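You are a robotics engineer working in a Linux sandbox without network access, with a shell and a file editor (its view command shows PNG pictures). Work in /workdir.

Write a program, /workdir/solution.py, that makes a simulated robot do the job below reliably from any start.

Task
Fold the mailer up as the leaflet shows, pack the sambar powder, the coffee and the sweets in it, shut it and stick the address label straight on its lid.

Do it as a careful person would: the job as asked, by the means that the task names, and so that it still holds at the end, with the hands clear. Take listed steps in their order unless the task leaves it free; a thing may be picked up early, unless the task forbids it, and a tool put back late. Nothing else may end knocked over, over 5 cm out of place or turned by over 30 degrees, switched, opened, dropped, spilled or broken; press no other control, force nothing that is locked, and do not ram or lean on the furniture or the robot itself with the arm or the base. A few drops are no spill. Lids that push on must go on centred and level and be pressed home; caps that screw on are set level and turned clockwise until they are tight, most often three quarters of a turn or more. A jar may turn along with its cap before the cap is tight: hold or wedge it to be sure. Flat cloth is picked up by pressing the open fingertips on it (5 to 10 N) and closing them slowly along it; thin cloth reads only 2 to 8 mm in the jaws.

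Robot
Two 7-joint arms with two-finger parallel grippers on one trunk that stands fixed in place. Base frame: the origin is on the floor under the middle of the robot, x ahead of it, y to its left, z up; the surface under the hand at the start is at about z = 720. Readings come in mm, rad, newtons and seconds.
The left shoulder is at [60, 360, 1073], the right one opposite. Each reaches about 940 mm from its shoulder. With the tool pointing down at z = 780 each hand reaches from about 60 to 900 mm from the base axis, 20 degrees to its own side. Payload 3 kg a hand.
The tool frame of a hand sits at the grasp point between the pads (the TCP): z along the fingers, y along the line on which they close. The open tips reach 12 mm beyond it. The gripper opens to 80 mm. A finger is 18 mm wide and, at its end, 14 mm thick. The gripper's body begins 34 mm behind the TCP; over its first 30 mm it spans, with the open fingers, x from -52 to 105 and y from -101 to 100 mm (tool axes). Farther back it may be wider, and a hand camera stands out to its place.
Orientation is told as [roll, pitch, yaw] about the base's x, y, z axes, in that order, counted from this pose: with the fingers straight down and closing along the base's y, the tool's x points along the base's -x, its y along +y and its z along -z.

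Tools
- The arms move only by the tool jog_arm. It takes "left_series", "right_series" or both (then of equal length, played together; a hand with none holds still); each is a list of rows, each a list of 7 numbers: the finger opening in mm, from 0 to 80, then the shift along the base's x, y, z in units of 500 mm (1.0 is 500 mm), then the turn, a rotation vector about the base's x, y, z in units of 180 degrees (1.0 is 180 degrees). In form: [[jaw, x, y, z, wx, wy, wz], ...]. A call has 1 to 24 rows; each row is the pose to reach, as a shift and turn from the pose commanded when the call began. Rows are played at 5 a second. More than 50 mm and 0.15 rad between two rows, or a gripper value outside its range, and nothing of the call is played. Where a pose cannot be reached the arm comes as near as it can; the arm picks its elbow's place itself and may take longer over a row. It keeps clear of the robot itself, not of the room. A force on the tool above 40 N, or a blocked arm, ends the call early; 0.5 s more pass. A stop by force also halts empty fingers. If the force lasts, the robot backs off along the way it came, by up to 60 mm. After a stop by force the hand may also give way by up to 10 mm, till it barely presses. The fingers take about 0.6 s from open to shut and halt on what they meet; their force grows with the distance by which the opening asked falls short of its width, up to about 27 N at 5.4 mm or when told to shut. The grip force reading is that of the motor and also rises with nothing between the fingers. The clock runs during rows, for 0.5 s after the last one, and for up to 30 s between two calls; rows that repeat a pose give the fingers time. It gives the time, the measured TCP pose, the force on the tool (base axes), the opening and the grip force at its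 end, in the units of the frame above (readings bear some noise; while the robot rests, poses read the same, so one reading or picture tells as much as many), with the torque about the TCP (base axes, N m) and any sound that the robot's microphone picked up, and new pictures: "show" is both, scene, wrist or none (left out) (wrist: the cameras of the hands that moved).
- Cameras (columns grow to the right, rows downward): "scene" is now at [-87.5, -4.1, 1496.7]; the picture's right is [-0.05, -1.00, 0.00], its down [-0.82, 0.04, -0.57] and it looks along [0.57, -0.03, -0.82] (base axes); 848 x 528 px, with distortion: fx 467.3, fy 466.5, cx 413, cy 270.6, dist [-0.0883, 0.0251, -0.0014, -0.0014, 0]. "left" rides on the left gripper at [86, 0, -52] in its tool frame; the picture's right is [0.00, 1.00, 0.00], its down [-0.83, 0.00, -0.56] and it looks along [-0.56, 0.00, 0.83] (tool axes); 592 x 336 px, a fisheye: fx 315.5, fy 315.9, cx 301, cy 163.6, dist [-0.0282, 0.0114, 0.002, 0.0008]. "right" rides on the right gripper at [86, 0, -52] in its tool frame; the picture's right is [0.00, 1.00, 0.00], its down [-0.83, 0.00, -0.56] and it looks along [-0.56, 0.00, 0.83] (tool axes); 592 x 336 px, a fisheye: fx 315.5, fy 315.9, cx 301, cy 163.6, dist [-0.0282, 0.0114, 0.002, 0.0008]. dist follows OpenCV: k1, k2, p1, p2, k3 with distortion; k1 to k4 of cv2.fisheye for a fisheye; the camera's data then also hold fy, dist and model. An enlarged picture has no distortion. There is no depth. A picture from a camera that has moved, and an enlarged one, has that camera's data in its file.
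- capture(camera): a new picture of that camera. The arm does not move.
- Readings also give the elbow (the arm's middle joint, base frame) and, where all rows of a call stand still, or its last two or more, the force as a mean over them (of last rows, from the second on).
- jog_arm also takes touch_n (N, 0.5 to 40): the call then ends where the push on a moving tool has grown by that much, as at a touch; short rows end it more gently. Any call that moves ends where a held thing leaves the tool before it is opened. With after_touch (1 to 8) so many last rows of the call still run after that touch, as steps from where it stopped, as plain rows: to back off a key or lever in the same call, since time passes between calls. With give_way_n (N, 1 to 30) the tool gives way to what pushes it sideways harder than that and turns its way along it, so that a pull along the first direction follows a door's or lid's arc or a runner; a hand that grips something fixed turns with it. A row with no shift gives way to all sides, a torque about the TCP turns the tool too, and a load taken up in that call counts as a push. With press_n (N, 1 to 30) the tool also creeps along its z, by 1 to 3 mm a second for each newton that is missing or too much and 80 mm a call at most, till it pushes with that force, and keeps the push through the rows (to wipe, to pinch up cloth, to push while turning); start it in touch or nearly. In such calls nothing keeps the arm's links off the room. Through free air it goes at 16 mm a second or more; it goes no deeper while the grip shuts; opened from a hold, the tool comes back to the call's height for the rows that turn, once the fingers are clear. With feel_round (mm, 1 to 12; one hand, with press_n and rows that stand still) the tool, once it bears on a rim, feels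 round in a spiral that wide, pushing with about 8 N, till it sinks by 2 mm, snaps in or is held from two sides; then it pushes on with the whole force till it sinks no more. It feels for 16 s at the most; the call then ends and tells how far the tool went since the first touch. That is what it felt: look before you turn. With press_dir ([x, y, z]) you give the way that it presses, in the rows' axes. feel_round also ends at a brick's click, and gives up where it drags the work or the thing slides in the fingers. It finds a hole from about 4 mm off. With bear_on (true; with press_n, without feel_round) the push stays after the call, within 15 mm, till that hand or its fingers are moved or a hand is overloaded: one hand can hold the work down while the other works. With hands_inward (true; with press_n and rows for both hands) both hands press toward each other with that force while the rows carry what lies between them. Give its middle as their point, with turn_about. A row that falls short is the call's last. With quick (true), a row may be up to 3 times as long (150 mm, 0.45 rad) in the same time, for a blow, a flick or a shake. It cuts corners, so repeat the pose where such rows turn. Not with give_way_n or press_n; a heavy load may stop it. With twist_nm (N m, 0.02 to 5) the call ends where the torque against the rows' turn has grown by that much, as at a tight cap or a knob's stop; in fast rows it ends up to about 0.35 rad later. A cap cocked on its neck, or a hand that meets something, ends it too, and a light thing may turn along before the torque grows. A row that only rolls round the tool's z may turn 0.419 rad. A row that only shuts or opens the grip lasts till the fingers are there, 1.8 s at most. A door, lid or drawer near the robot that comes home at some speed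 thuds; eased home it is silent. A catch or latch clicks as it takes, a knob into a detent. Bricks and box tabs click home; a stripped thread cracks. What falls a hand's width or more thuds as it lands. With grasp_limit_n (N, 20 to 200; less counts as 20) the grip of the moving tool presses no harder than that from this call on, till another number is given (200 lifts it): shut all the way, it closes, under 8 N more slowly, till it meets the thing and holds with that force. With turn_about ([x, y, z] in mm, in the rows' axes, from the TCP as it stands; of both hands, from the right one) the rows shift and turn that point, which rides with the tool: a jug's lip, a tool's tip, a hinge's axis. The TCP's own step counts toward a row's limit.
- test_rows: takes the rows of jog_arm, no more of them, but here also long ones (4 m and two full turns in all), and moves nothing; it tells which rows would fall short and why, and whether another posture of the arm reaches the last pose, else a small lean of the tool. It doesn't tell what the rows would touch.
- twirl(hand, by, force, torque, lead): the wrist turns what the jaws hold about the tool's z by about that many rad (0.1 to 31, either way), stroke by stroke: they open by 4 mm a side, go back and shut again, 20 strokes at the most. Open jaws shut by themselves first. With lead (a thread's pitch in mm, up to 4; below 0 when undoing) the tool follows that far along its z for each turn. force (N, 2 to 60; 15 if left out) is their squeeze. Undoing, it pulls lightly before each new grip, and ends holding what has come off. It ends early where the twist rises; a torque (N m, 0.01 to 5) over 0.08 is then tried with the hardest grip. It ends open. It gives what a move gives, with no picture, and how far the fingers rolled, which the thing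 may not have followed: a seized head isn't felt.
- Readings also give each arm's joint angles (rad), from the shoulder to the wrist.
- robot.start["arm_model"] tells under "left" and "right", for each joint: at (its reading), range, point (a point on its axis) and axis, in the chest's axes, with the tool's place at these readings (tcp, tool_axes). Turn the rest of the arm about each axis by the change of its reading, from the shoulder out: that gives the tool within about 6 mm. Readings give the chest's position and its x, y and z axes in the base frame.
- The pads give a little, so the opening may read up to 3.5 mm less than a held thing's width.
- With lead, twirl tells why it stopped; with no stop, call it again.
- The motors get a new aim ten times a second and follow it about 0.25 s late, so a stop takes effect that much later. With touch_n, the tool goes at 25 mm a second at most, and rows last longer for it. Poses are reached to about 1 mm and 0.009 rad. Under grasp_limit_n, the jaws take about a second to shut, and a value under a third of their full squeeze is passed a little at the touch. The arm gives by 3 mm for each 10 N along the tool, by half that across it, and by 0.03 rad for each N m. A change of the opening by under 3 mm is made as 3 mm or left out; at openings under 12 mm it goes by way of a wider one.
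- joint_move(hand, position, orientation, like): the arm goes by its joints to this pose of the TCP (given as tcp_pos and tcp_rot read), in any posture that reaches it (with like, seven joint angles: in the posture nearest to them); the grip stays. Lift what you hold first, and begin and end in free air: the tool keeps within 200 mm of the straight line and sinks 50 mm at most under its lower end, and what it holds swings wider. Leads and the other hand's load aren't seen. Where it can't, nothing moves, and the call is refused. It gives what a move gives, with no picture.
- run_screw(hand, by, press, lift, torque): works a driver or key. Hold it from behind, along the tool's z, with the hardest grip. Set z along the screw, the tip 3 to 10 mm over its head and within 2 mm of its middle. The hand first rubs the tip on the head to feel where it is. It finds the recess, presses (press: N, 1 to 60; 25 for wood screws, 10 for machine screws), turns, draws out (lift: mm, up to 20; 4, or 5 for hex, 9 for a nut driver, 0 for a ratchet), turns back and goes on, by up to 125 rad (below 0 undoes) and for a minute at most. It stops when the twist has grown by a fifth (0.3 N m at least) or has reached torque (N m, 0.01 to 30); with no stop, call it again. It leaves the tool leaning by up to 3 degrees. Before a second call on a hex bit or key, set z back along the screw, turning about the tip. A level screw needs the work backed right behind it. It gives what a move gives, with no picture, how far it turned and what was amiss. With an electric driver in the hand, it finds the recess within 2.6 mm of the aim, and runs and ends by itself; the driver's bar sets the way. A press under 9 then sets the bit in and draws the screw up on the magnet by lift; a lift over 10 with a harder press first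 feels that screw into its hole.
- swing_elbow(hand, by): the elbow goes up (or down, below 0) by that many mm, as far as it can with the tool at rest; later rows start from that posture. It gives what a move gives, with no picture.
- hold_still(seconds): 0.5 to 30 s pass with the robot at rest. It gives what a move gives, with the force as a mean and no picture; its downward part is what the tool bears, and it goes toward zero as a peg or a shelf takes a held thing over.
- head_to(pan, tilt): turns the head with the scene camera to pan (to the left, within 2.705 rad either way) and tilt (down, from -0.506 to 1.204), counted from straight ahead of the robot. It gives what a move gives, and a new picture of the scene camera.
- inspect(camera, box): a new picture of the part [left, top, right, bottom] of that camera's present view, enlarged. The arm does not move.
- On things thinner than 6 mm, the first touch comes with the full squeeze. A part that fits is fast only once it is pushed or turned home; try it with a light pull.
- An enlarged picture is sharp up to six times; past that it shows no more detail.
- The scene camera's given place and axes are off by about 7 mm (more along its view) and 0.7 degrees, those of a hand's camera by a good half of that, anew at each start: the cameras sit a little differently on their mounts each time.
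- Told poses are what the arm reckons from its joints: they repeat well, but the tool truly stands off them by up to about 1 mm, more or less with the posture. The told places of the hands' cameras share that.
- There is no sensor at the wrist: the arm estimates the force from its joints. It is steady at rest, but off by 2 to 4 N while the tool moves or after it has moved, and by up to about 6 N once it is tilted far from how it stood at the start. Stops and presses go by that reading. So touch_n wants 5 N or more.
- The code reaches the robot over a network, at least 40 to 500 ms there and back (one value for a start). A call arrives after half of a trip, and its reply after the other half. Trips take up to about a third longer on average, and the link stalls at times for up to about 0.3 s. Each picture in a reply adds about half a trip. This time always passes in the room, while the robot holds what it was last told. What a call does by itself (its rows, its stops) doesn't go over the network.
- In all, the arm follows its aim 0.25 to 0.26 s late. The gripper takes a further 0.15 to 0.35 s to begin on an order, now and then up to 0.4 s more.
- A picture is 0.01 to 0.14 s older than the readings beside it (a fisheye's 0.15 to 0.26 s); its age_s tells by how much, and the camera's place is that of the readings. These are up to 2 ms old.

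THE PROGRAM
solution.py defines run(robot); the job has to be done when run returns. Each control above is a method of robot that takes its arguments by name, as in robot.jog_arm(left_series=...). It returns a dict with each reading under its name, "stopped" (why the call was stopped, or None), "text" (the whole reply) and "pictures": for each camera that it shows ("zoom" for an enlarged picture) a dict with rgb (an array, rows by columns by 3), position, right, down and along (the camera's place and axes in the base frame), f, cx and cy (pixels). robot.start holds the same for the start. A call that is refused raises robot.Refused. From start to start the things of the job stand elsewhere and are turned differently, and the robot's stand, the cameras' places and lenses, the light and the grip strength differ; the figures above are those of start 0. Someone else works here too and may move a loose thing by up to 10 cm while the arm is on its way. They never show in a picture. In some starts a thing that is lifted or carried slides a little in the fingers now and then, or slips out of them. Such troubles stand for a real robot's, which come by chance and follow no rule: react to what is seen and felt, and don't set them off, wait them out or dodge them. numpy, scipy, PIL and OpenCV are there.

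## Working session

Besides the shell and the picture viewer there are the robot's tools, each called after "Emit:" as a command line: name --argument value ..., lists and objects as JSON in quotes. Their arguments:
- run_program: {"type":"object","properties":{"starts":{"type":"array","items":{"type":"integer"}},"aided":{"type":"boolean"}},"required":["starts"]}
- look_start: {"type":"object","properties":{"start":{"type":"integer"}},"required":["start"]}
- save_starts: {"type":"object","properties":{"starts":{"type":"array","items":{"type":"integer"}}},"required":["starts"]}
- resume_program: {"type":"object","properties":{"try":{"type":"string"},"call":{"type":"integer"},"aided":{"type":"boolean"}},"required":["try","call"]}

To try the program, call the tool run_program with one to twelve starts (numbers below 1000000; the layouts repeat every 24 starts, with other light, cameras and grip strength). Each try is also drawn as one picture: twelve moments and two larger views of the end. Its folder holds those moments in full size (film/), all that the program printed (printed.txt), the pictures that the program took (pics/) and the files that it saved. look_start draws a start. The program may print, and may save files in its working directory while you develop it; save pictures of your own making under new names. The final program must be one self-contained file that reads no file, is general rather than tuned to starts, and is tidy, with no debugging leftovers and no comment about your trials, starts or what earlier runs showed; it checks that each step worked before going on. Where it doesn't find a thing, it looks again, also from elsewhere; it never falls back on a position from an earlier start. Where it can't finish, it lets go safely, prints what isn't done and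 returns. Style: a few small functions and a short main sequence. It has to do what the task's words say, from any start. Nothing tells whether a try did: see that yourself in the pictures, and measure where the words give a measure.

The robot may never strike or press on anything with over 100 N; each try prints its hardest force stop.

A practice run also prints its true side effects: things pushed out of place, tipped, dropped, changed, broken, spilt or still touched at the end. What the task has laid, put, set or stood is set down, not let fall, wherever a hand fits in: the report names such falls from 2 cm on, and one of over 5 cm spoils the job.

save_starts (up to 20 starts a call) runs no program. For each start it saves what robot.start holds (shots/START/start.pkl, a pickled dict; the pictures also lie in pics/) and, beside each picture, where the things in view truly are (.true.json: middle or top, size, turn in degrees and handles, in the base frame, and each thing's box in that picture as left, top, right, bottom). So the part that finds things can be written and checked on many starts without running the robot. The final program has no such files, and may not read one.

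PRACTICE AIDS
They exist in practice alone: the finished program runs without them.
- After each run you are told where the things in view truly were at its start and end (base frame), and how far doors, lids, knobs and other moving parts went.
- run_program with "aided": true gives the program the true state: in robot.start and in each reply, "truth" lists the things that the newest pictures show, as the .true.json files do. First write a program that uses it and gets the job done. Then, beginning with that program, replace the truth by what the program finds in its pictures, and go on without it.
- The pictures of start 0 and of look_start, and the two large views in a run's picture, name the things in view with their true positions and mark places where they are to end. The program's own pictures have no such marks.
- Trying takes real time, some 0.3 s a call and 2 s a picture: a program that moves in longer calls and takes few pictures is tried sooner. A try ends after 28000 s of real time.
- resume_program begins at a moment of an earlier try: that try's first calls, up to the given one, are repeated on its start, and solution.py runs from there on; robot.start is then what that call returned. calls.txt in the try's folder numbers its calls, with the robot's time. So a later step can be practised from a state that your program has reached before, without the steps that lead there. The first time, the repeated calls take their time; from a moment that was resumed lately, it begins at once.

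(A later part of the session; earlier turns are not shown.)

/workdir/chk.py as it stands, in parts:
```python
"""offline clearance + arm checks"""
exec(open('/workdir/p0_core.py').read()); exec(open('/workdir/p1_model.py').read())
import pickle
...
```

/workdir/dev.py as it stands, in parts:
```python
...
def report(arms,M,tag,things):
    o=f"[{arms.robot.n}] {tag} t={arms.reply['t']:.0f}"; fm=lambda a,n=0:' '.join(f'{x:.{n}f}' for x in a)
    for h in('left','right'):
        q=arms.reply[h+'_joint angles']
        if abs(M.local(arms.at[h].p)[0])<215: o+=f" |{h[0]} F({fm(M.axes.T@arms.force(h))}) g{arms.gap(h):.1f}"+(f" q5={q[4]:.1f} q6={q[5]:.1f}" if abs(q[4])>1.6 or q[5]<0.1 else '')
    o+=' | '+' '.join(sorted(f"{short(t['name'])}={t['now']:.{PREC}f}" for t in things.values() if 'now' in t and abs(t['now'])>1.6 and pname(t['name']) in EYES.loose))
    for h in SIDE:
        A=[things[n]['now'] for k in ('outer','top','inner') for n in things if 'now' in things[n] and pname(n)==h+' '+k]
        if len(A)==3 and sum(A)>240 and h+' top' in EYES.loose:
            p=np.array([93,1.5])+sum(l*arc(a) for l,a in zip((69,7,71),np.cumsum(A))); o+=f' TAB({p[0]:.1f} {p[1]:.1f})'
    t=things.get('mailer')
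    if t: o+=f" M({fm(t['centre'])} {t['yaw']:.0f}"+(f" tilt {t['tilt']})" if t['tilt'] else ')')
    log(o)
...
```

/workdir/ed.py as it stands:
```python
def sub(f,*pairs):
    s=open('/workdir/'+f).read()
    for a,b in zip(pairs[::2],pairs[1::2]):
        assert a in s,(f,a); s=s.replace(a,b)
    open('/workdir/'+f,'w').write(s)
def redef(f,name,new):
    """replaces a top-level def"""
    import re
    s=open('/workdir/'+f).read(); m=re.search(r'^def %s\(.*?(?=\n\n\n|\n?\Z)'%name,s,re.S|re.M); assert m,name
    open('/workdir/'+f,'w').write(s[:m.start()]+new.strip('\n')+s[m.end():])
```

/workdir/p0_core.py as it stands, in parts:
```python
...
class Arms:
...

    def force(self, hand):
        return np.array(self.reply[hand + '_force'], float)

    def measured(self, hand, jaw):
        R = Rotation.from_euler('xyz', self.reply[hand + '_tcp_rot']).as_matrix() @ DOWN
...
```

View /workdir/v/a.png

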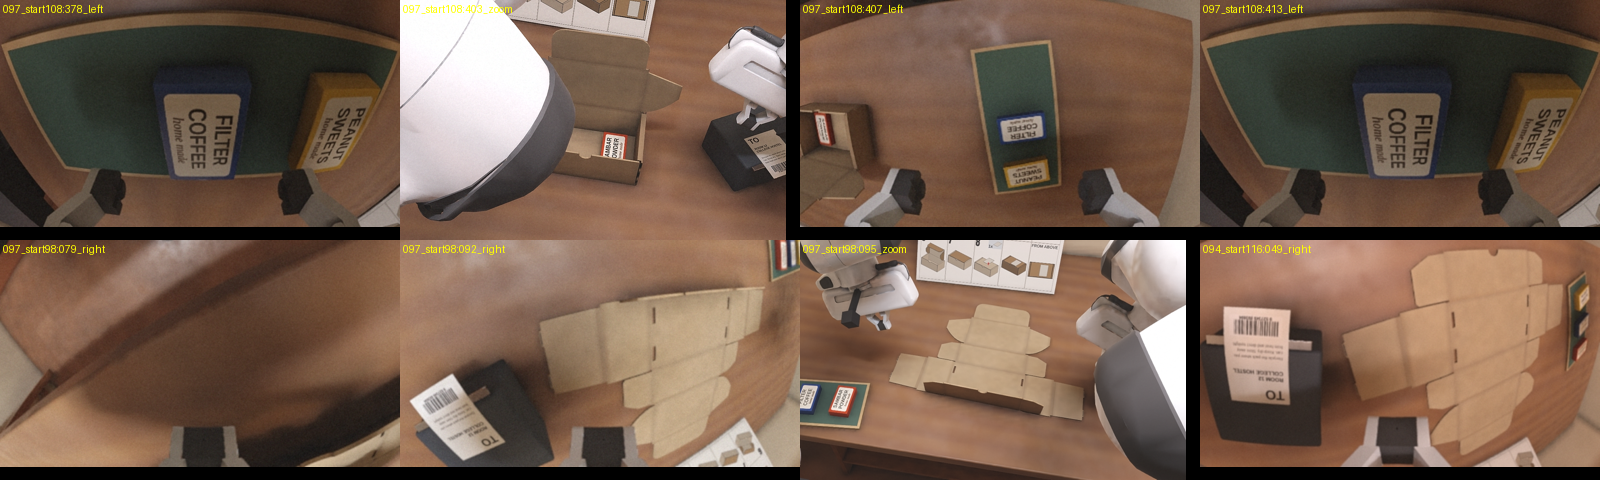

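```bash
cd /workdir && cat p1_model.py p2_vision.py | cut -c1-200
```

```text
# ---------------------------------------------------------------- the mailer's shape

def both_halves(outline):
    return outline + [(-u, v) for u, v in reversed(outline)]


def make_panels():
    """For each panel of the flat blank: its parent, a point of its crease, the crease's axis, its outline."""
    corner = [tuple(np.array([55, 268]) + 23 * arc(a)) for a in (0, 30, 60, 90)]
    ear = [(90, 57), (137, 57), (140, 60), (140, 105), (113, 120.5), (90, 120.5)]
    wing = [(81.3, 125), (101, 130), (121, 143), (142, 168), (142, 200), (81.3, 222)]
    panels = {
        'base': (None, (0, 0), X, both_halves([(93, -54), (93, 54)])),
        'front': ('base', (0, -54), -X, both_halves([(90, -54), (90, -122.5)])),
        'back': ('base', (0, 54), X, both_halves([(90, 54), (90, 122.3)])),
        'lid': ('back', (0, 122.3), X, both_halves([(81.3, 122.3), (81.3, 226.8)])),
        'tuck': ('lid', (0, 226.8), X, both_halves([(78, 226.8)] + corner))}
    for hand, s in SIDE.items():
        for name, parent, outline in (
                ('front ear', 'front', [(u, -v) for u, v in ear]), ('back ear', 'back', ear), ('wing', 'lid', wing),
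                ('outer', 'base', [(93, -55.5), (162, -55.5), (162, 55.5), (93, 55.5)]),
                ('top', hand + ' outer', [(162, -51), (169, -51), (169, 51), (162, 51)]),
                ('inner', hand + ' top', [(169, -51), (236.3, -48.3), (236.3, 48.3), (169, 51)])):
            panels[f'{hand} {name}'] = (parent, (s * outline[0][0], 0), -s * Y, [(s * u, v) for u, v in outline])
    return panels


PANELS = make_panels()


def carried_by(name):
    return [name] + [each for child, panel in PANELS.items() if panel[0] == name for each in carried_by(child)]


def panel_poses(folds):
    """For each panel, the rotation and shift that take it from the flat blank to its folded place."""
    poses = {None: (np.eye(3), np.zeros(3))}
    for name, (parent, point, axis, _) in PANELS.items():
        R, t = poses[parent]
        turn, pivot = rot(axis, folds.get(name, 0.0)), np.r_[point, 1.5]
        poses[name] = (R @ turn, t + R @ (pivot - turn @ pivot))
    return poses


def rims(name):
    """A panel's rims in the flat blank, each as its two ends and the way outward."""
    corners = np.insert(np.array(PANELS[name][3], float), 2, 1.5, 1)
    for a, b in zip(corners, np.roll(corners, -1, 0)):
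        out = np.cross(b - a, Z) / np.linalg.norm(b - a)
        yield a, b, out * np.sign(out @ (a - corners.mean(0)))


LIT, INSIDE, OUTSIDE = np.array([[0.55, 0.45], [0.4, -0.25], [0.1, -0.6]])     # card's hue and brightness, from the table's
FACES = {name: np.array([(*Z, 3), (*-Z, 0)] + [(*out, out @ a) for a, _, out in rims(name)]) for name in PANELS}
MARKS = np.array([(number, *point, *np.cross(Z, out)) for number, name in enumerate(PANELS) for a, b, out in rims(name)
                  for point in np.linspace(a, b, int(np.linalg.norm(b - a) / 6) + 2)[1:-1]])


def placed(M, poses, marks):
    """Where marks on the rims lie in the room, and which way the rims run there."""
    R, t = (np.array(part)[marks[:, 0].astype(int)] for part in zip(*(poses[name] for name in PANELS)))
    return M.world(np.einsum('nij,nj->ni', R, marks[:, 1:4]) + t), np.einsum('nij,nj->ni', R, marks[:, 4:]) @ M.axes.T


def cast(M, poses, eye, targets):
    """Follows rays from the eye: at what share of the way to its target each meets card, and the tone that it sees."""
    eye, rays = M.local(eye), (targets - eye).reshape(-1, 3) @ M.axes
    share, tones = np.full(len(rays), np.inf), np.zeros((len(rays), 2))
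    for name, faces in FACES.items():
        normals = faces[:, :3] @ poses[name][0].T
        rates = normals @ rays.T + 1e-9
        meets = (faces[:, 3] + normals @ (poses[name][1] - eye))[:, None] / rates
        entries = np.where(rates < 0, meets, 0)
        hit = entries.max(0) < np.minimum(share, np.where(rates > 0, meets, np.inf).min(0))
        shaded = np.array([INSIDE] + [OUTSIDE] * (len(faces) - 1))
        share[hit] = entries[:, hit].max(0)
        tones[hit] = (shaded + (LIT - shaded) * normals[:, 2:].clip(0))[entries[:, hit].argmax(0)]
    return share.reshape(targets.shape[:-1]), tones.reshape(*targets.shape[:-1], 2)


# ---------------------------------------------------------------- seeing

class Camera:
    """What is learnt about a camera: how it sits on its mount, and the colour that it sees in the table."""

    def __init__(self, doubt):
        self.doubt, self.error, self.wood = np.repeat(doubt, 3), np.zeros(6), None


class View:
    """A picture as hue, brightness and warmth, each counted from the table's."""

    def __init__(self, camera, picture):
        self.camera, self.picture, self.eye = camera, picture, np.array(picture['position'], float)
        self.axes = np.array([picture['right'], picture['down'], picture['along']])
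        r, g, b = np.log(cv2.GaussianBlur(picture['rgb'].astype(np.float32), (0, 0), 0.8) + 4).transpose(2, 0, 1)
        self.colours = np.dstack([4 * (2 * g - r - b), g, r - b])
        if camera.wood is None:
            seen = self.from_above(self.colours, Frame(540, 0, -90), 0, (500, 220), 5, np.nan).reshape(-1, 3)
            warm = np.median(seen[seen[:, 2] > np.nanmedian(seen[:, 2])], axis=0)
            camera.wood = np.median(seen[(np.abs(seen - warm) < (0.3, 1, 0.2)).all(1)], axis=0)
        self.colours -= camera.wood
        self.brown = np.float32((np.abs(self.colours[..., 0]) < 1) & (np.abs(self.colours[..., 2]) < 0.35))

    def project(self, points):
        picture, error = self.picture, self.camera.error
        q = ((points - self.eye) @ self.axes.T - error[:3]) @ rot(error[3:], 1)
        flat = q[..., :2] / np.maximum(q[..., 2:], 1)
        if 'dist' in picture:
            r = np.linalg.norm(flat, axis=-1, keepdims=True) + 1e-9
            bent = np.arctan(r) if picture['model'] == 'fisheye' else r
            flat = flat * bent / r * (1 + picture['dist'][0] * bent ** 2 + picture['dist'][1] * bent ** 4)
        return flat * (picture['f'], picture.get('fy', picture['f'])) + (picture['cx'], picture['cy'])

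    def from_above(self, image, F, z, half, step, beyond=0.0):
        """The image laid out on a level plane round a frame's origin: columns go along u, rows along v."""
        return sample(image, self.project(level_grid(F, z, half, step)), beyond)


def level_grid(F, z, half, step):
    u, v = np.meshgrid(*(np.arange(-h, h + step / 2, step) for h in half))
    return F.world(np.dstack([u, v, np.full(u.shape, z)]))


def sample(image, pixels, beyond=0.0):
    return cv2.remap(image, np.clip(pixels, -9, 9999).astype(np.float32), None, cv2.INTER_LINEAR, borderValue=(beyond,) * 3)


Edges = namedtuple('Edges', 'marks pixels normals clearness')


def edges_seen(view, M, poses, reach, marks=MARKS):
    """Looks across each rim, up to reach pixels either way, for the change of tone that is expected there."""
    points, runs = placed(M, poses, marks)
    across = np.cross(runs, points - view.eye)
    pixels = view.project(points)
    normals = (view.project(points + across * 1e-3) - pixels) * 1e3
    scale = np.linalg.norm(normals, axis=1, keepdims=True) + 1e-9
    across, normals = across / scale, normals / scale
    share, expected = cast(M, poses, view.eye, points[:, None] + np.arange(-5, 5.1, 0.5)[:, None] * across[:, None])
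    expected = ndimage.gaussian_filter1d(expected, 2, axis=1, order=1, mode='nearest')
    lines = pixels[:, None] + np.arange(-5 - reach, 5.1 + reach, 0.5)[:, None] * normals[:, None]
    seen = np.gradient(sample(view.colours, lines)[..., :2], axis=1)
    contrast = np.sum(expected ** 2, axis=(1, 2))
    match = np.einsum('nscw,nwc->ns', sliding_window_view(seen, 21, 1), expected) / (contrast[:, None] + 0.01)
    plain = sliding_window_view(sample(view.brown, lines), 21, 1).mean(2) > 0.85
    match *= plain
    best = match.argmax(1)
    distances = np.linalg.norm(points - view.eye, axis=1)
    shown = (np.abs(share[:, 10] - 1) * distances < 6) & (distances > 150) & (contrast > 0.015)
    found = marks, pixels + (best[:, None] / 2 - reach) * normals, normals, np.clip(4 * match.max(1) - 0.6, 0, 1)
    return Edges(*(part[shown & plain.any(1)] for part in found))


def fit_mailer(views, M, folds, loose=(), cameras=(), reaches=(14, 8, 4, 3)):
    """Fits the mailer's pose and its loose folds, and the mounts of the given cameras, to the edges in the views."""
    expected = np.array([folds[name] for name in loose])

    def state(x):
        for camera, error in zip(cameras, x[3 + len(loose):].reshape(-1, 6)):
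            camera.error = error
        return Frame(*x[:3]), {**folds, **dict(zip(loose, x[3:]))}

    def misfit(x):
        F, angles = state(x)
        poses = panel_poses(angles)
        return np.concatenate([np.sum((view.project(placed(F, poses, e.marks)[0]) - e.pixels) * e.normals, 1)
                               for view, e in zip(views, edges)])

    def doubts(x):
        return np.concatenate([(x[3:3 + len(loose)] - expected) / 4] + [2 * c.error / c.doubt for c in cameras])

    x = np.concatenate([M.pose, expected] + [camera.error for camera in cameras])
    for reach in reaches:
        F, angles = state(x)
        edges = [edges_seen(view, F, panel_poses(angles), reach) for view in views]
        for scale in (reach, reach / 3):
            weights = np.concatenate([e.clearness for e in edges]) / np.hypot(1, misfit(x) / scale)
            x = optimize.least_squares(lambda y: np.r_[weights * misfit(y), doubts(y), (y - x) / 100], x, method='lm', max_nfev=2 * len(x) + 2).x
    return state(x)


def search_mailer(view, M, folds, half, turns):
    """The pose, within half of the given one, at which the mailer's tones best match the picture."""
    step, size, level, poses = 6, 360, Frame(*M.pose[:2], 0), panel_poses(folds)
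    seen = view.from_above(view.colours[..., :2].clip(-0.7, 0.7) * view.brown[..., None], level, 0, np.add(half, size), step)
    found = []
    for yaw in M.pose[2] + np.asarray(turns):
        tones = cast(Frame(*M.pose[:2], yaw), poses, view.eye, level_grid(level, 0, (size, size), step))[1]
        _, score, _, place = cv2.minMaxLoc(cv2.matchTemplate(seen, np.float32(tones), cv2.TM_CCORR))
        found.append((score / np.sum(tones ** 2), *(M.pose[:2] + step * np.array(place) - half), yaw))
    return Frame(*max(found)[1:])


def clearness(views, M, folds, marks=MARKS):
    """For each mark that should show in the views, how clearly it does, from 0 to 1."""
    return np.concatenate([edges_seen(view, M, panel_poses(folds), 2, marks).clearness for view in views])


def scan_fold(views, M, folds, name):
    """The angle of one fold that the pictures bear out best."""
    marks = MARKS[np.isin(list(PANELS), carried_by(name))[MARKS[:, 0].astype(int)]]
    return max(range(-9, 130, 3), key=lambda angle: np.sum(clearness(views, M, {**folds, name: angle}, marks) - 0.6))


Patch = namedtuple('Patch', 'half rim contrast')       # a white rectangle, and how the rim round it differs in colour
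CARTONS = {name: Patch((18, 33), 3, contrast) for name, contrast in
           (('sambar powder', (-1.6, 0, 0.7)), ('coffee', (-0.7, 0, -0.6)), ('sweets', (1.7, 0, 0.65)))}
ON_FEEDER, ON_CARD = (Patch((30, 42.5), 6, contrast) for contrast in ((0, -1, 0), (0.2, -0.4, 0.35)))


def match_patch(view, patch, F, z, reach, turns, step):
    """The frame, within reach of the given one, in which a patch at height z matches best, and how well."""
    size = np.ceil(np.add(patch.half, patch.rim) / step) * step
    rim = np.clip((np.abs(F.local(level_grid(F, z, size, step))[..., :2]) - patch.half).max(2) / step + 0.5, 0, 1)
    pattern, found = np.float32((rim - rim.mean())[..., None] * patch.contrast), []
    for turn in turns:
        seen = view.from_above(view.colours, F.moved(0, 0, turn), z, size + reach, step)
        seen[..., 1] = ndimage.grey_closing(seen[..., 1], int(8 / step) * 2 + 1)
        likeness, strength = (cv2.matchTemplate(seen * np.not_equal(patch.contrast, 0), pattern, method)
                              for method in (cv2.TM_CCOEFF_NORMED, cv2.TM_CCOEFF))
        _, score, _, place = cv2.minMaxLoc(likeness * np.clip(2 * strength / np.sum(pattern ** 2), 0, 1))
        found.append((score, turn, *(step * np.array(place) - reach)))
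    score, turn, u, v = max(found)
    return F.moved(0, 0, turn).moved(u, v), score


def find_patch(view, patch, F, z, reach, swing=90):
    F = match_patch(view, patch, F, z, reach, range(-swing, swing + 1, 5), 2)[0]
    return match_patch(view, patch, F, z, 6, np.arange(-5, 5.1, 0.5), 1)


class Eyes:
    """Keeps track of where the mailer lies and how far each of its creases is folded."""

    def __init__(self, robot):
        self.robot = robot
        self.cameras = {'scene': Camera((7, 0.7)), 'left': Camera((4, 0.4)), 'right': Camera((4, 0.4))}
        self.scene = self.view('scene')
        self.M, self.folds, self.loose, self.room = HOME, dict.fromkeys(PANELS, 0.0), set(), None

    def view(self, name):
        self.robot.hold_still(seconds=0.5)
        return View(self.cameras[name], self.robot.capture(camera=name)['pictures'][name])

    def zoom(self, point, half=110):
        half, size = np.array([1.6, 1]) * half, np.array(self.scene.brown.shape[::-1])
        middle = np.clip(self.scene.project(point), half, size - half)
        box = [int(edge) for edge in (*(middle - half), *(middle + half))]
        return View(self.cameras['scene'], self.robot.inspect(camera='scene', box=box)['pictures']['zoom'])

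    def views(self):
        hands = [self.view(hand) for hand in SIDE]
        return [self.zoom(self.M.world((0, 45, 40)))] + hands

    def guesses(self, view, doubtful):
        """Poses and folds to start a fit from: as last known, then as found by searching the picture."""
        yield self.M, self.folds
        for folds in [self.folds] + [{**self.folds, name: angle} for name in doubtful[:1] for angle in (45, 80, 0)]:
            yield search_mailer(view, self.M, folds, (132, 132), range(-45, 46, 5)), folds

    def look(self, *doubtful):
        """Finds the mailer anew. The doubtful folds may stand at any angle."""
        views, fits = self.views(), []
        self.loose.update(*map(carried_by, doubtful))
        loose = [name for name in PANELS if name in self.loose]
        for M, folds in self.guesses(views[0], doubtful):
            M, folds = fit_mailer(views, M, folds, loose, reaches=(14, 8, 4))
            for name in doubtful:
                folds[name] = scan_fold(views, M, folds, name)
            M, folds = fit_mailer(views, M, folds, loose, reaches=(5, 3))
            fits.append((clearness(views, M, folds).mean() - 0.04 * bool(fits), M, folds))
            if fits[-1][0] > 0.65:
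                break
            doubtful = loose
        quality, M, folds = max(fits, key=lambda fit: fit[0])
        if not quality > 0.45:
            raise Trouble('the mailer is not to be made out')
        self.M, self.folds = M, folds
        return M

    def confirm(self, *doubtful):
        """Checks that the mailer has stayed about where it was."""
        before = self.M
        if not self.look(*doubtful).near(before, 20):
            raise Trouble('the mailer has moved')
        return self.M

    def expect(self, name, angle, slack):
        """Checks that a fold stands at an angle."""
        self.folds[name] = angle
        self.confirm(name)
        if abs(self.folds[name] - angle) > slack:
            raise Trouble(f'the {name} panel stands at {self.folds[name]:.0f} degrees, not {angle:.0f}')
        return self.M

    def settle(self, *names):
        """Notes that these folds are locked square."""
        self.folds.update(dict.fromkeys(names, 90.0))
        self.loose -= set(names)
```

```bash
cd /workdir && cat p5_label.py; python3 - <<'E'
import ast,re
s=open('solution.py').read(); t=ast.parse(s)
names=[n.name for n in ast.walk(t) if isinstance(n,(ast.FunctionDef,ast.ClassDef))]+[x.id for n in t.body if isinstance(n,ast.Assign) for tg in n.targets for x in ast.walk(tg) if isinstance(x,ast.Name)]
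print('unused',[n for n in set(names) if len(re.findall(r'\b'+n+r'\b',s))<2])
print(re.findall(r'.*(?:truth|open\(|print\(|import ).*',s))
E
cmp solution.py final_v2.py
```

```text
# ---------------------------------------------------------------- the label

def label_grip(F, u, v, z, jaw=0, step=SLOW, slope=45, slip=np.zeros(5)):
    """The hand from the side, the label in its jaws sloping up toward the front; the point is the lower pad's top corner."""
    R = rot(X, 90 - slope)
    return F.way((u, v, z) - R @ (slip[0], 0, slip[1]), R @ rot(slip[2:], -1) @ attitude(-90, 66), jaw, step, (9, -jaw / 2, TIP))


def approach_label(arms, A):
    """Brings a hand beside the label: the right, unless it would meet the robot's body on its way in."""
    path = (60, 110, 220), (70, 10, 130), (52, -40, 66), (11, -40, 66)
    hand = 'right' if arms.can_reach('right', [label_grip(A, *point, 60) for point in path]) else 'left'
    if hand == 'left':
        arms.move('right', [hover(HOME, 540, 80, 260)])
    arms.move(hand, [label_grip(A.of(hand), *point, 60, FAST) for point in path[:2]])
    return hand


def peel_label(arms, hand, A):
    """Lifts the label's free end with one finger, shuts the other on it and peels it off the feeder."""
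    arms.move(hand, [label_grip(A, 55, -33, 110, 60, 25), label_grip(A, 52, -33, 66, 60, 25), label_grip(A, 11, -33, 66, 60, 8),
                     label_grip(A, 11, -31, 90, 60, 3)])
    arms.move(hand, [label_grip(A, 11, -31, 90, jaw) for jaw in (52, 44, 36, 28, 20, 13, 6, 0, 0, 0)])
    arms.move(hand, [label_grip(A, 11, -28, 112, step=3), label_grip(A, 11, -15, 134, step=3), label_grip(A, 11, 25, 180, step=8)])


def hang_label(arms, eyes, hand):
    """Lets the label hang before the head's camera. Gives its slip in the jaws: two shifts and three turns."""
    x, y, _ = eyes.M.of(hand).world((20, 30, 0))
    A = Frame(x, y, -90 + y / 10 + 6 * SIDE[hand]).of(hand)
    arms.move(hand, [label_grip(A, 11, -30, 200, 0, 25, slope) for slope in (60, 90)])
    view = eyes.zoom(A.world((0, -30, 160)), 50)
    u, v = np.mgrid[-36:37, -48.5:49]
    u, v = (part[(u < 3) | (v > 0)] for part in (u, v))
    rim = np.clip(np.maximum(abs(u) - 30, abs(v) - 42.5) + 0.5, 0, 1)

    def unlike(slip):
        points = np.dstack([u - 11 + slip[0], 0 * u, slip[1] - 36.5 - v]) @ rot(slip[2:], -1) + (11, -30, 200)
        return -np.corrcoef(sample(view.colours, view.project(A.world(points)))[0, :, 2], rim)[0, 1]

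    best = optimize.minimize(unlike, np.zeros(5), method='Nelder-Mead', options={'initial_simplex': 8 * np.eye(6, 5), 'xatol': 0.1})
    if not best.fun < -0.65:
        raise Trouble('the label is not in the jaws')
    return best.x


def dab(A, u, v):
    """Waypoints that press the label down with the fingertips."""
    R = attitude(-90, -20)
    return [A.way((u, v, z), R, 0, step, foremost(R, -Z)) for z, step in ((78, BRISK), (67, CREEP), (67, CREEP), (67, CREEP), (78, SLOW))]


def lay_label(arms, hand, A, slip):
    """Sets the label's far edge on the lid, holds it there with the other hand, lets the near end down and presses it all over."""
    def at(v, z, slope, jaw=0, step=3, u=11):
        return label_grip(A, u, v, z, jaw, step, slope, slip)

    other = OTHER[hand]
    arms.move(hand, [at(-5, 190, 54, step=25), at(-5, 146, 54, step=10), at(-5, 135, 54), at(-19, 121, 60), at(-17, 110, 76)])
    arms.move(other, [A.way((-60, 35, 130), attitude(-90, -20))] + dab(A, -10, 35)[:-1])
    arms.move(hand, [at(-17, 110, 76, 13)] * 2 + [at(-70, 105, 76, 60)])
    arms.move(hand, [at(-72, 160, 76, 50, 25, 160), hover(A)])
    arms.move(other, dab(A, -10, 35)[-1:] + [way for v in (28, 9, -10, -29) for u in (0, -21, 21) for way in dab(A, u, v)])
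    arms.move(other, [arms.raised(other, 60, 20), hover(A.of(other))])
unused ['force']
['import re', 'from collections import namedtuple', 'from contextlib import suppress', 'import cv2', 'import numpy as np', 'from numpy.lib.stride_tricks import sliding_window_view', 'from scipy import ndimage, optimize', 'from scipy.spatial.transform import Rotation', "            print(f'Could not {name}: {trouble}')", "            print('Not done:', ', '.join(name for name, *_ in STAGES[done:]))", "    print('The mailer is folded, packed, shut and labelled.')"]
```

```bash
cd /workdir && python3 - <<'E'
from ed import sub
sub('p0_core.py', """    def force(self, hand):
        return np.array(self.reply[hand + '_force'], float)

""", "")
sub('dev.py', "arms.force(h)", "np.array(arms.reply[h+'_force'])")
E
./mkfinal; diff solution.py final_v2.py; cp solution.py final_v3.py
```

```text
1232 /workdir/solution.py
137a138,140
>     def force(self, hand):
>         return np.array(self.reply[hand + '_force'], float)
> 
```

Emit:
run_program --starts '[500005,500006,500007,500008,500009,500010,500011,500014,500013,499994,500001,500004]'

```text
start 500005: the program ran to its end; ended at 1020 s after 532 calls; force stops 0; side effects: none; picture: runs/098_start500005/film.png
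truly, at the start (base frame, mm): mailer middle [458.0, 43.0, 721.0], turned -67.0 degrees; sambar powder middle [622.0, 510.0, 738.0], turned 112.0 degrees; mailer inside top [461.0, 45.0, 723.0], turned -67.0 degrees; coffee middle [546.0, 473.0, 738.0], turned 116.0 degrees; sweets middle [470.0, 435.0, 738.0], turned 120.0 degrees; address label middle [418.0, -275.0, 795.0], turned -58.0 degrees; mailer back wall middle [539.0, 78.0, 721.0], turned to -0.0 degrees (shut 90.0, open 0.0); mailer right back ear middle [582.0, -28.0, 721.0], turned to 0.0 degrees (shut 90.0, open 0.0); mailer right outer wall middle [507.0, -75.0, 721.0], turned to -0.0 degrees (shut 90.0, open 0.0); mailer right wall top middle [522.0, -110.0, 721.0], turned to 0.0 degrees (shut 90.0, open 0.0); mailer front wall middle [376.0, 9.0, 721.0], turned to 0.0 degrees (shut 90.0, open 0.0); mailer right front ear middle [421.0, -95.0, 721.0], turned to -0.0 degrees (shut 90.0, open 0.0); mailer right lid wing middle [661.0, 12.0, 721.0], turned to 0.0 degrees (shut 90.0, open 0.0); mailer lid middle [619.0, 111.0, 721.0], turned to -0.0 degrees (shut 90.0, open 0.0); mailer right inner wall middle [536.0, -144.0, 721.0], turned to 0.0 degrees (shut 90.0, open 0.0); mailer left back ear middle [494.0, 182.0, 721.0], turned to 0.0 degrees (shut 90.0, open 0.0)
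truly, at the end (base frame, mm): mailer middle [499.0, 30.0, 721.0], turned -94.0 degrees; address label middle [496.0, 11.0, 790.0], turned -94.0 degrees; label feeder middle [453.0, -254.0, 757.0], turned -58.0 degrees; mailer left wall top middle [506.0, 120.0, 791.0], turned to 88.5 degrees (shut 90.0, open 0.0); mailer left outer wall middle [506.0, 124.0, 756.0], turned to 89.6 degrees (shut 90.0, open 0.0); mailer left front ear middle [475.0, 122.0, 755.0], turned to 89.5 degrees (shut 90.0, open 0.0); mailer left inner wall middle [505.0, 116.0, 757.0], turned to 90.9 degrees (shut 90.0, open 0.0); mailer left lid wing middle [507.0, 110.0, 763.0], turned to 94.6 degrees (shut 90.0, open 0.0); mailer right wall top middle [493.0, -60.0, 791.0], turned to 88.1 degrees (shut 90.0, open 0.0); mailer right outer wall middle [492.0, -63.0, 756.0], turned to 89.6 degrees (shut 90.0, open 0.0); mailer right front ear middle [462.0, -57.0, 755.0], turned to 89.5 degrees (shut 90.0, open 0.0); mailer right inner wall middle [493.0, -56.0, 757.0], turned to 91.3 degrees (shut 90.0, open 0.0); mailer right lid wing middle [495.0, -50.0, 763.0], turned to 94.7 degrees (shut 90.0, open 0.0); mailer lid middle [499.0, 30.0, 788.0], turned to 91.5 degrees (shut 90.0, open 0.0); mailer front wall middle [445.0, 34.0, 756.0], turned to 89.3 degrees (shut 90.0, open 0.0); mailer tuck flap middle [448.0, 34.0, 755.0], turned to 88.1 degrees (shut 90.0, open 0.0)
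truly, parts that move: mailer back wall turns from 90 (shut) to 0 (open) degrees: -0 at the start, -0 to 145.3 on the way, 91 at the end; mailer right back ear turns from 90 (shut) to 0 (open) degrees: 0 at the start, -20.7 to 157 on the way, 89.5 at the end; mailer right outer wall turns from 90 (shut) to 0 (open) degrees: -0 at the start, -1.1 to 90.4 on the way, 89.6 at the end; mailer right wall top turns from 90 (shut) to 0 (open) degrees: 0 at the start, 0 to 98.3 on the way, 88.1 at the end; mailer front wall turns from 90 (shut) to 0 (open) degrees: 0 at the start, 0 to 134.7 on the way, 89.3 at the end; mailer right front ear turns from 90 (shut) to 0 (open) degrees: -0 at the start, -0.8 to 149.5 on the way, 89.5 at the end; mailer right lid wing turns from 90 (shut) to 0 (open) degrees: 0 at the start, 0 to 160.3 on the way, 94.7 at the end; mailer lid turns from 90 (shut) to 0 (open) degrees: -0 at the start, -1.8 to 91.5 on the way, 91.5 at the end
The mailer is folded, packed, shut and labelled.

start 500006: the program ran to its end; ended at 1204 s after 578 calls; force stops 0; side effects: none; picture: runs/098_start500006/film.png
truly, at the start (base frame, mm): mailer middle [412.0, 163.0, 721.0], turned -99.0 degrees; sambar powder middle [531.0, 450.0, 738.0], turned 65.0 degrees; mailer inside top [416.0, 163.0, 723.0], turned -99.0 degrees; coffee middle [452.0, 480.0, 738.0], turned 69.0 degrees; sweets middle [372.0, 510.0, 738.0], turned 73.0 degrees; address label middle [435.0, -254.0, 795.0], turned -117.0 degrees; mailer right lid wing middle [569.0, 30.0, 721.0], turned to 0.0 degrees (shut 90.0, open 0.0); mailer tuck flap middle [668.0, 124.0, 721.0], turned to -0.0 degrees (shut 90.0, open 0.0); mailer lid middle [586.0, 137.0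, 721.0], turned to -0.0 degrees (shut 90.0, open 0.0); parcel goods board middle [452.0, 480.0, 724.0], turned 69.0 degrees; mailer left inner wall middle [443.0, 364.0, 721.0], turned to 0.0 degrees (shut 90.0, open 0.0); mailer right back ear middle [481.0, 37.0, 721.0], turned to 0.0 degrees (shut 90.0, open 0.0); mailer left wall top middle [437.0, 327.0, 721.0], turned to 0.0 degrees (shut 90.0, open 0.0); mailer back wall middle [500.0, 150.0, 721.0], turned to -0.0 degrees (shut 90.0, open 0.0); mailer left front ear middle [343.0, 289.0, 721.0], turned to -0.0 degrees (shut 90.0, open 0.0); mailer left outer wall middle [432.0, 290.0, 721.0], turned to -0.0 degrees (shut 90.0, open 0.0)
truly, at the end (base frame, mm): mailer middle [507.0, 12.0, 721.0], turned -93.0 degrees; address label middle [504.0, -8.0, 790.0], turned -92.0 degrees; label feeder middle [471.0, -273.0, 757.0], turned -117.0 degrees; mailer left wall top middle [511.0, 102.0, 791.0], turned to 89.6 degrees (shut 90.0, open 0.0); mailer left outer wall middle [511.0, 105.0, 756.0], turned to 89.6 degrees (shut 90.0, open 0.0); mailer left front ear middle [480.0, 103.0, 755.0], turned to 89.5 degrees (shut 90.0, open 0.0); mailer left inner wall middle [511.0, 98.0, 757.0], turned to 89.8 degrees (shut 90.0, open 0.0); mailer left lid wing middle [512.0, 92.0, 763.0], turned to 94.1 degrees (shut 90.0, open 0.0); mailer right wall top middle [503.0, -79.0, 791.0], turned to 89.2 degrees (shut 90.0, open 0.0); mailer right outer wall middle [503.0, -82.0, 756.0], turned to 89.6 degrees (shut 90.0, open 0.0); mailer right front ear middle [472.0, -77.0, 755.0], turned to 89.5 degrees (shut 90.0, open 0.0); mailer right inner wall middle [503.0, -75.0, 757.0], turned to 90.2 degrees (shut 90.0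, open 0.0); mailer right lid wing middle [505.0, -69.0, 763.0], turned to 94.0 degrees (shut 90.0, open 0.0); mailer lid middle [507.0, 12.0, 788.0], turned to 91.5 degrees (shut 90.0, open 0.0); mailer front wall middle [452.0, 14.0, 756.0], turned to 89.4 degrees (shut 90.0, open 0.0); mailer tuck flap middle [455.0, 14.0, 755.0], turned to 88.1 degrees (shut 90.0, open 0.0)
truly, parts that move: mailer right lid wing turns from 90 (shut) to 0 (open) degrees: 0 at the start, 0 to 160.7 on the way, 94 at the end; mailer tuck flap turns from 90 (shut) to 0 (open) degrees: -0 at the start, -0 to 116.4 on the way, 88.1 at the end; mailer lid turns from 90 (shut) to 0 (open) degrees: -0 at the start, -1.7 to 91.5 on the way, 91.5 at the end; mailer left inner wall turns from 90 (shut) to 0 (open) degrees: 0 at the start, 0 to 100.4 on the way, 89.8 at the end; mailer right back ear turns from 90 (shut) to 0 (open) degrees: 0 at the start, -20.2 to 156.1 on the way, 89.5 at the end; mailer left wall top turns from 90 (shut) to 0 (open) degrees: 0 at the start, -0.3 to 97.7 on the way, 89.6 at the end; mailer back wall turns from 90 (shut) to 0 (open) degrees: -0 at the start, -0 to 145.1 on the way, 91 at the end; mailer left front ear turns from 90 (shut) to 0 (open) degrees: -0 at the start, -0 to 152.4 on the way, 89.5 at the end
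Could not fold the front wall: the front panel stands at -1 degrees, not 32
Could not fold the front wall: the front panel stands at 58 degrees, not 32
The mailer is folded, packed, shut and labelled.

start 500007: the program ran to its end; ended at 957 s after 528 calls; force stops 0; side effects: none; picture: runs/098_start500007/film.png
truly, at the start (base frame, mm): mailer middle [394.0, -81.0, 721.0], turned -92.0 degrees; sambar powder middle [438.0, 393.0, 738.0], turned -150.0 degrees; mailer inside top [398.0, -82.0, 723.0], turned -92.0 degrees; coffee middle [485.0, 322.0, 738.0], turned -146.0 degrees; sweets middle [533.0, 252.0, 738.0], turned -142.0 degrees; address label middle [408.0, -419.0, 795.0], turned -98.0 degrees; mailer back wall middle [483.0, -84.0, 721.0], turned to -0.0 degrees (shut 90.0, open 0.0); mailer lid middle [569.0, -87.0, 721.0], turned to -0.0 degrees (shut 90.0, open 0.0); mailer right back ear middle [478.0, -198.0, 721.0], turned to 0.0 degrees (shut 90.0, open 0.0); mailer right lid wing middle [566.0, -194.0, 721.0], turned to 0.0 degrees (shut 90.0, open 0.0); mailer tuck flap middle [653.0, -89.0, 721.0], turned to -0.0 degrees (shut 90.0, open 0.0); mailer left back ear middle [484.0, 30.0, 721.0], turned to 0.0 degrees (shut 90.0, open 0.0); mailer left lid wing middle [572.0, 21.0, 721.0], turned to 0.0 degrees (shut 90.0, open 0.0); mailer right outer wall middle [390.0, -209.0, 721.0], turned to -0.0 degrees (shut 90.0, open 0.0); parcel goods board middle [485.0, 322.0, 724.0], turned -146.0 degrees; mailer right wall top middle [389.0, -247.0, 721.0], turned to 0.0 degrees (shut 90.0, open 0.0)
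truly, at the end (base frame, mm): mailer middle [510.0, -39.0, 721.0], turned -90.0 degrees; address label middle [509.0, -58.0, 790.0], turned -88.0 degrees; mailer left wall top middle [510.0, 51.0, 791.0], turned to 87.9 degrees (shut 90.0, open 0.0); mailer left outer wall middle [510.0, 54.0, 756.0], turned to 89.6 degrees (shut 90.0, open 0.0); mailer left front ear middle [480.0, 51.0, 755.0], turned to 89.5 degrees (shut 90.0, open 0.0); mailer left lid wing middle [512.0, 41.0, 763.0], turned to 92.9 degrees (shut 90.0, open 0.0); mailer left inner wall middle [510.0, 47.0, 757.0], turned to 91.5 degrees (shut 90.0, open 0.0); mailer right wall top middle [511.0, -130.0, 791.0], turned to 88.3 degrees (shut 90.0, open 0.0); label feeder middle [448.0, -425.0, 757.0], turned -98.0 degrees; mailer right outer wall middle [511.0, -133.0, 756.0], turned to 89.6 degrees (shut 90.0, open 0.0); mailer right front ear middle [480.0, -130.0, 755.0], turned to 89.5 degrees (shut 90.0, open 0.0); mailer right inner wall middle [511.0, -126.0, 757.0], turned to 91.1 degrees (shut 90.0, open 0.0); mailer right lid wing middle [513.0, -119.0, 763.0], turned to 94.4 degrees (shut 90.0, open 0.0); parcel goods board middle [486.0, 323.0, 724.0], turned -146.0 degrees; mailer lid middle [511.0, -39.0, 788.0], turned to 91.5 degrees (shut 90.0, open 0.0); mailer front wall middle [456.0, -40.0, 756.0], turned to 89.4 degrees (shut 90.0, open 0.0)
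truly, parts that move: mailer back wall turns from 90 (shut) to 0 (open) degrees: -0 at the start, -0 to 145.5 on the way, 91 at the end; mailer lid turns from 90 (shut) to 0 (open) degrees: -0 at the start, -1.4 to 91.5 on the way, 91.5 at the end; mailer right back ear turns from 90 (shut) to 0 (open) degrees: 0 at the start, -21.2 to 157.4 on the way, 89.5 at the end; mailer right lid wing turns from 90 (shut) to 0 (open) degrees: 0 at the start, 0 to 160.1 on the way, 94.4 at the end; mailer tuck flap turns from 90 (shut) to 0 (open) degrees: -0 at the start, -0 to 116.8 on the way, 88.1 at the end; mailer left back ear turns from 90 (shut) to 0 (open) degrees: 0 at the start, -21.2 to 145 on the way, 89.5 at the end; mailer left lid wing turns from 90 (shut) to 0 (open) degrees: 0 at the start, 0 to 162 on the way, 92.9 at the end; mailer right outer wall turns from 90 (shut) to 0 (open) degrees: -0 at the start, -0.5 to 90.4 on the way, 89.6 at the end
The mailer is folded, packed, shut and labelled.

start 500008: the program ran to its end; ended at 1117 s after 523 calls; force stops 0; side effects: none; picture: runs/098_start500008/film.png
truly, at the start (base frame, mm): mailer middle [415.0, -35.0, 721.0], turned -101.0 degrees; sambar powder middle [588.0, 368.0, 738.0], turned 90.0 degrees; mailer inside top [419.0, -36.0, 723.0], turned -101.0 degrees; coffee middle [504.0, 362.0, 738.0], turned 94.0 degrees; sweets middle [419.0, 356.0, 738.0], turned 98.0 degrees; address label middle [443.0, -414.0, 795.0], turned -64.0 degrees; parcel goods board middle [504.0, 362.0, 724.0], turned 94.0 degrees; mailer lid middle [588.0, -69.0, 721.0], turned to -0.0 degrees (shut 90.0, open 0.0); mailer back wall middle [502.0, -52.0, 721.0], turned to -0.0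 degrees (shut 90.0, open 0.0); mailer right lid wing middle [567.0, -174.0, 721.0], turned to 0.0 degrees (shut 90.0, open 0.0); mailer right back ear middle [479.0, -163.0, 721.0], turned to 0.0 degrees (shut 90.0, open 0.0); mailer tuck flap middle [669.0, -84.0, 721.0], turned to -0.0 degrees (shut 90.0, open 0.0); mailer left inner wall middle [454.0, 164.0, 721.0], turned to 0.0 degrees (shut 90.0, open 0.0); mailer left lid wing middle [608.0, 37.0, 721.0], turned to 0.0 degrees (shut 90.0, open 0.0); mailer right outer wall middle [391.0, -161.0, 721.0], turned to -0.0 degrees (shut 90.0, open 0.0); mailer left back ear middle [523.0, 60.0, 721.0], turned to 0.0 degrees (shut 90.0, open 0.0)
truly, at the end (base frame, mm): mailer middle [512.0, -1.0, 721.0], turned -92.0 degrees; address label middle [512.0, -19.0, 790.0], turned -92.0 degrees; mailer left wall top middle [515.0, 89.0, 791.0], turned to 88.5 degrees (shut 90.0, open 0.0); mailer left outer wall middle [515.0, 93.0, 756.0], turned to 89.6 degrees (shut 90.0, open 0.0); mailer left front ear middle [485.0, 90.0, 755.0], turned to 89.5 degrees (shut 90.0, open 0.0); mailer left inner wall middle [515.0, 86.0, 757.0], turned to 90.9 degrees (shut 90.0, open 0.0); mailer left lid wing middle [517.0, 79.0, 763.0], turned to 94.1 degrees (shut 90.0, open 0.0); mailer right wall top middle [508.0, -91.0, 791.0], turned to 88.3 degrees (shut 90.0, open 0.0); label feeder middle [480.0, -396.0, 757.0], turned -64.0 degrees; mailer right outer wall middle [508.0, -94.0, 756.0], turned to 89.6 degrees (shut 90.0, open 0.0); mailer right front ear middle [478.0, -90.0, 755.0], turned to 89.5 degrees (shut 90.0, open 0.0); mailer right inner wall middle [509.0, -87.0, 757.0], turned to 91.1 degrees (shut 90.0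, open 0.0); mailer right lid wing middle [511.0, -81.0, 763.0], turned to 94.4 degrees (shut 90.0, open 0.0); parcel goods board middle [504.0, 362.0, 724.0], turned 94.0 degrees; mailer lid middle [512.0, -1.0, 788.0], turned to 91.5 degrees (shut 90.0, open 0.0); mailer front wall middle [457.0, 1.0, 756.0], turned to 89.4 degrees (shut 90.0, open 0.0)
truly, parts that move: mailer lid turns from 90 (shut) to 0 (open) degrees: -0 at the start, -1.5 to 91.5 on the way, 91.5 at the end; mailer back wall turns from 90 (shut) to 0 (open) degrees: -0 at the start, -0 to 144.7 on the way, 91 at the end; mailer right lid wing turns from 90 (shut) to 0 (open) degrees: 0 at the start, 0 to 159.7 on the way, 94.4 at the end; mailer right back ear turns from 90 (shut) to 0 (open) degrees: 0 at the start, -19.1 to 158 on the way, 89.5 at the end; mailer tuck flap turns from 90 (shut) to 0 (open) degrees: -0 at the start, -0 to 117.5 on the way, 88.1 at the end; mailer left inner wall turns from 90 (shut) to 0 (open) degrees: 0 at the start, 0 to 100.3 on the way, 90.9 at the end; mailer left lid wing turns from 90 (shut) to 0 (open) degrees: 0 at the start, 0 to 159.3 on the way, 94.1 at the end; mailer right outer wall turns from 90 (shut) to 0 (open) degrees: -0 at the start, -0 to 90.4 on the way, 89.6 at the end
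The mailer is folded, packed, shut and labelled.

start 500009: the program ran to its end; ended at 1101 s after 544 calls; force stops 0; side effects: none; picture: runs/098_start500009/film.png
truly, at the start (base frame, mm): mailer middle [431.0, 150.0, 721.0], turned -101.0 degrees; sambar powder middle [697.0, 555.0, 738.0], turned 180.0 degrees; mailer inside top [435.0, 149.0, 723.0], turned -101.0 degrees; coffee middle [703.0, 470.0, 738.0], turned -176.0 degrees; sweets middle [709.0, 386.0, 738.0], turned -172.0 degrees; address label middle [375.0, -280.0, 795.0], turned -77.0 degrees; mailer right back ear middle [496.0, 21.0, 721.0], turned to 0.0 degrees (shut 90.0, open 0.0); mailer right lid wing middle [583.0, 11.0, 721.0], turned to 0.0 degrees (shut 90.0, open 0.0); mailer back wall middle [519.0, 133.0, 721.0], turned to -0.0 degrees (shut 90.0, open 0.0); mailer lid middle [604.0, 117.0, 721.0], turned to -0.0 degrees (shut 90.0, open 0.0); mailer right outer wall middle [408.0, 24.0, 721.0], turned to -0.0 degrees (shut 90.0, open 0.0); mailer right wall top middle [400.0, -13.0, 721.0], turned to 0.0 degrees (shut 90.0, open 0.0); mailer left inner wall middle [469.0, 349.0, 721.0], turned to 0.0 degrees (shut 90.0, open 0.0); mailer right inner wall middle [393.0, -50.0, 721.0], turned to 0.0 degrees (shut 90.0, open 0.0); mailer tuck flap middle [686.0, 101.0, 721.0], turned to -0.0 degrees (shut 90.0, open 0.0); mailer left wall top middle [463.0, 313.0, 721.0], turned to 0.0 degrees (shut 90.0, open 0.0)
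truly, at the end (base frame, mm): mailer middle [512.0, 1.0, 721.0], turned -92.0 degrees; address label middle [510.0, -20.0, 790.0], turned -90.0 degrees; label feeder middle [415.0, -271.0, 757.0], turned -77.0 degrees; mailer left wall top middle [515.0, 91.0, 791.0], turned to 89.3 degrees (shut 90.0, open 0.0); mailer left outer wall middle [515.0, 94.0, 756.0], turned to 89.6 degrees (shut 90.0, open 0.0); mailer left front ear middle [484.0, 92.0, 755.0], turned to 89.5 degrees (shut 90.0, open 0.0); mailer left inner wall middle [515.0, 87.0, 757.0], turned to 90.1 degrees (shut 90.0, open 0.0); mailer left lid wing middle [516.0, 81.0, 763.0], turned to 94.5 degrees (shut 90.0, open 0.0); mailer right wall top middle [509.0, -89.0, 791.0], turned to 89.0 degrees (shut 90.0, open 0.0); mailer right outer wall middle [508.0, -93.0, 756.0], turned to 89.6 degrees (shut 90.0, open 0.0); mailer right front ear middle [478.0, -88.0, 755.0], turned to 89.5 degrees (shut 90.0, open 0.0); mailer right inner wall middle [509.0, -86.0, 757.0], turned to 90.4 degrees (shut 90.0, open 0.0); mailer right lid wing middle [511.0, -80.0, 763.0], turned to 93.8 degrees (shut 90.0, open 0.0); mailer lid middle [512.0, 1.0, 788.0], turned to 91.5 degrees (shut 90.0, open 0.0); mailer front wall middle [457.0, 3.0, 756.0], turned to 89.4 degrees (shut 90.0, open 0.0); mailer tuck flap middle [460.0, 3.0, 755.0], turned to 88.1 degrees (shut 90.0, open 0.0)
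truly, parts that move: mailer right back ear turns from 90 (shut) to 0 (open) degrees: 0 at the start, -20.3 to 156.9 on the way, 89.5 at the end; mailer right lid wing turns from 90 (shut) to 0 (open) degrees: 0 at the start, 0 to 158.8 on the way, 93.8 at the end; mailer back wall turns from 90 (shut) to 0 (open) degrees: -0 at the start, -0 to 145.1 on the way, 91 at the end; mailer lid turns from 90 (shut) to 0 (open) degrees: -0 at the start, -1.5 to 91.5 on the way, 91.5 at the end; mailer right outer wall turns from 90 (shut) to 0 (open) degrees: -0 at the start, -0.6 to 90.4 on the way, 89.6 at the end; mailer right wall top turns from 90 (shut) to 0 (open) degrees: 0 at the start, -0.1 to 98.9 on the way, 89 at the end; mailer left inner wall turns from 90 (shut) to 0 (open) degrees: 0 at the start, 0 to 100.5 on the way, 90.1 at the end; mailer right inner wall turns from 90 (shut) to 0 (open) degrees: 0 at the start, -0.1 to 100.4 on the way, 90.4 at the end
The mailer is folded, packed, shut and labelled.

start 500010: the program ran to its end; ended at 1103 s after 582 calls; force stops 0; side effects: none; picture: runs/098_start500010/film.png
truly, at the start (base frame, mm): mailer middle [515.0, 92.0, 721.0], turned -73.0 degrees; sambar powder middle [771.0, 495.0, 738.0], turned 135.0 degrees; mailer inside top [519.0, 93.0, 723.0], turned -73.0 degrees; coffee middle [715.0, 431.0, 738.0], turned 139.0 degrees; sweets middle [659.0, 367.0, 738.0], turned 143.0 degrees; address label middle [437.0, -238.0, 795.0], turned -118.0 degrees; mailer left inner wall middle [456.0, 286.0, 721.0], turned to 0.0 degrees (shut 90.0, open 0.0); mailer right front ear middle [464.0, -43.0, 721.0], turned to -0.0 degrees (shut 90.0, open 0.0); mailer right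 outer wall middle [552.0, -31.0, 721.0], turned to -0.0 degrees (shut 90.0, open 0.0); mailer right wall top middle [563.0, -67.0, 721.0], turned to 0.0 degrees (shut 90.0, open 0.0); mailer right inner wall middle [574.0, -103.0, 721.0], turned to 0.0 degrees (shut 90.0, open 0.0); mailer left wall top middle [466.0, 250.0, 721.0], turned to 0.0 degrees (shut 90.0, open 0.0); mailer front wall middle [430.0, 66.0, 721.0], turned to 0.0 degrees (shut 90.0, open 0.0); parcel goods board middle [715.0, 431.0, 724.0], turned 139.0 degrees; mailer right back ear middle [631.0, 8.0, 721.0], turned to 0.0 degrees (shut 90.0, open 0.0); label feeder middle [473.0, -257.0, 757.0], turned -118.0 degrees
truly, at the end (base frame, mm): mailer middle [501.0, 20.0, 721.0], turned -91.0 degrees; address label middle [499.0, 1.0, 790.0], turned -92.0 degrees; label feeder middle [473.0, -257.0, 757.0], turned -118.0 degrees; mailer left wall top middle [503.0, 110.0, 791.0], turned to 88.6 degrees (shut 90.0, open 0.0); mailer left outer wall middle [503.0, 114.0, 756.0], turned to 89.6 degrees (shut 90.0, open 0.0); mailer left front ear middle [473.0, 111.0, 755.0], turned to 89.5 degrees (shut 90.0, open 0.0); mailer left inner wall middle [503.0, 106.0, 757.0], turned to 90.8 degrees (shut 90.0, open 0.0); mailer right wall top middle [499.0, -70.0, 791.0], turned to 89.3 degrees (shut 90.0, open 0.0); mailer left lid wing middle [505.0, 100.0, 763.0], turned to 94.9 degrees (shut 90.0, open 0.0); mailer right outer wall middle [499.0, -73.0, 756.0], turned to 89.6 degrees (shut 90.0, open 0.0); mailer right front ear middle [468.0, -69.0, 755.0], turned to 89.5 degrees (shut 90.0, open 0.0); mailer right inner wall middle [499.0, -66.0, 757.0], turned to 90.1 degrees (shut 90.0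, open 0.0); mailer right lid wing middle [501.0, -60.0, 763.0], turned to 94.6 degrees (shut 90.0, open 0.0); mailer lid middle [501.0, 20.0, 788.0], turned to 91.5 degrees (shut 90.0, open 0.0); mailer front wall middle [447.0, 21.0, 756.0], turned to 89.4 degrees (shut 90.0, open 0.0); mailer tuck flap middle [450.0, 21.0, 755.0], turned to 88.1 degrees (shut 90.0, open 0.0)
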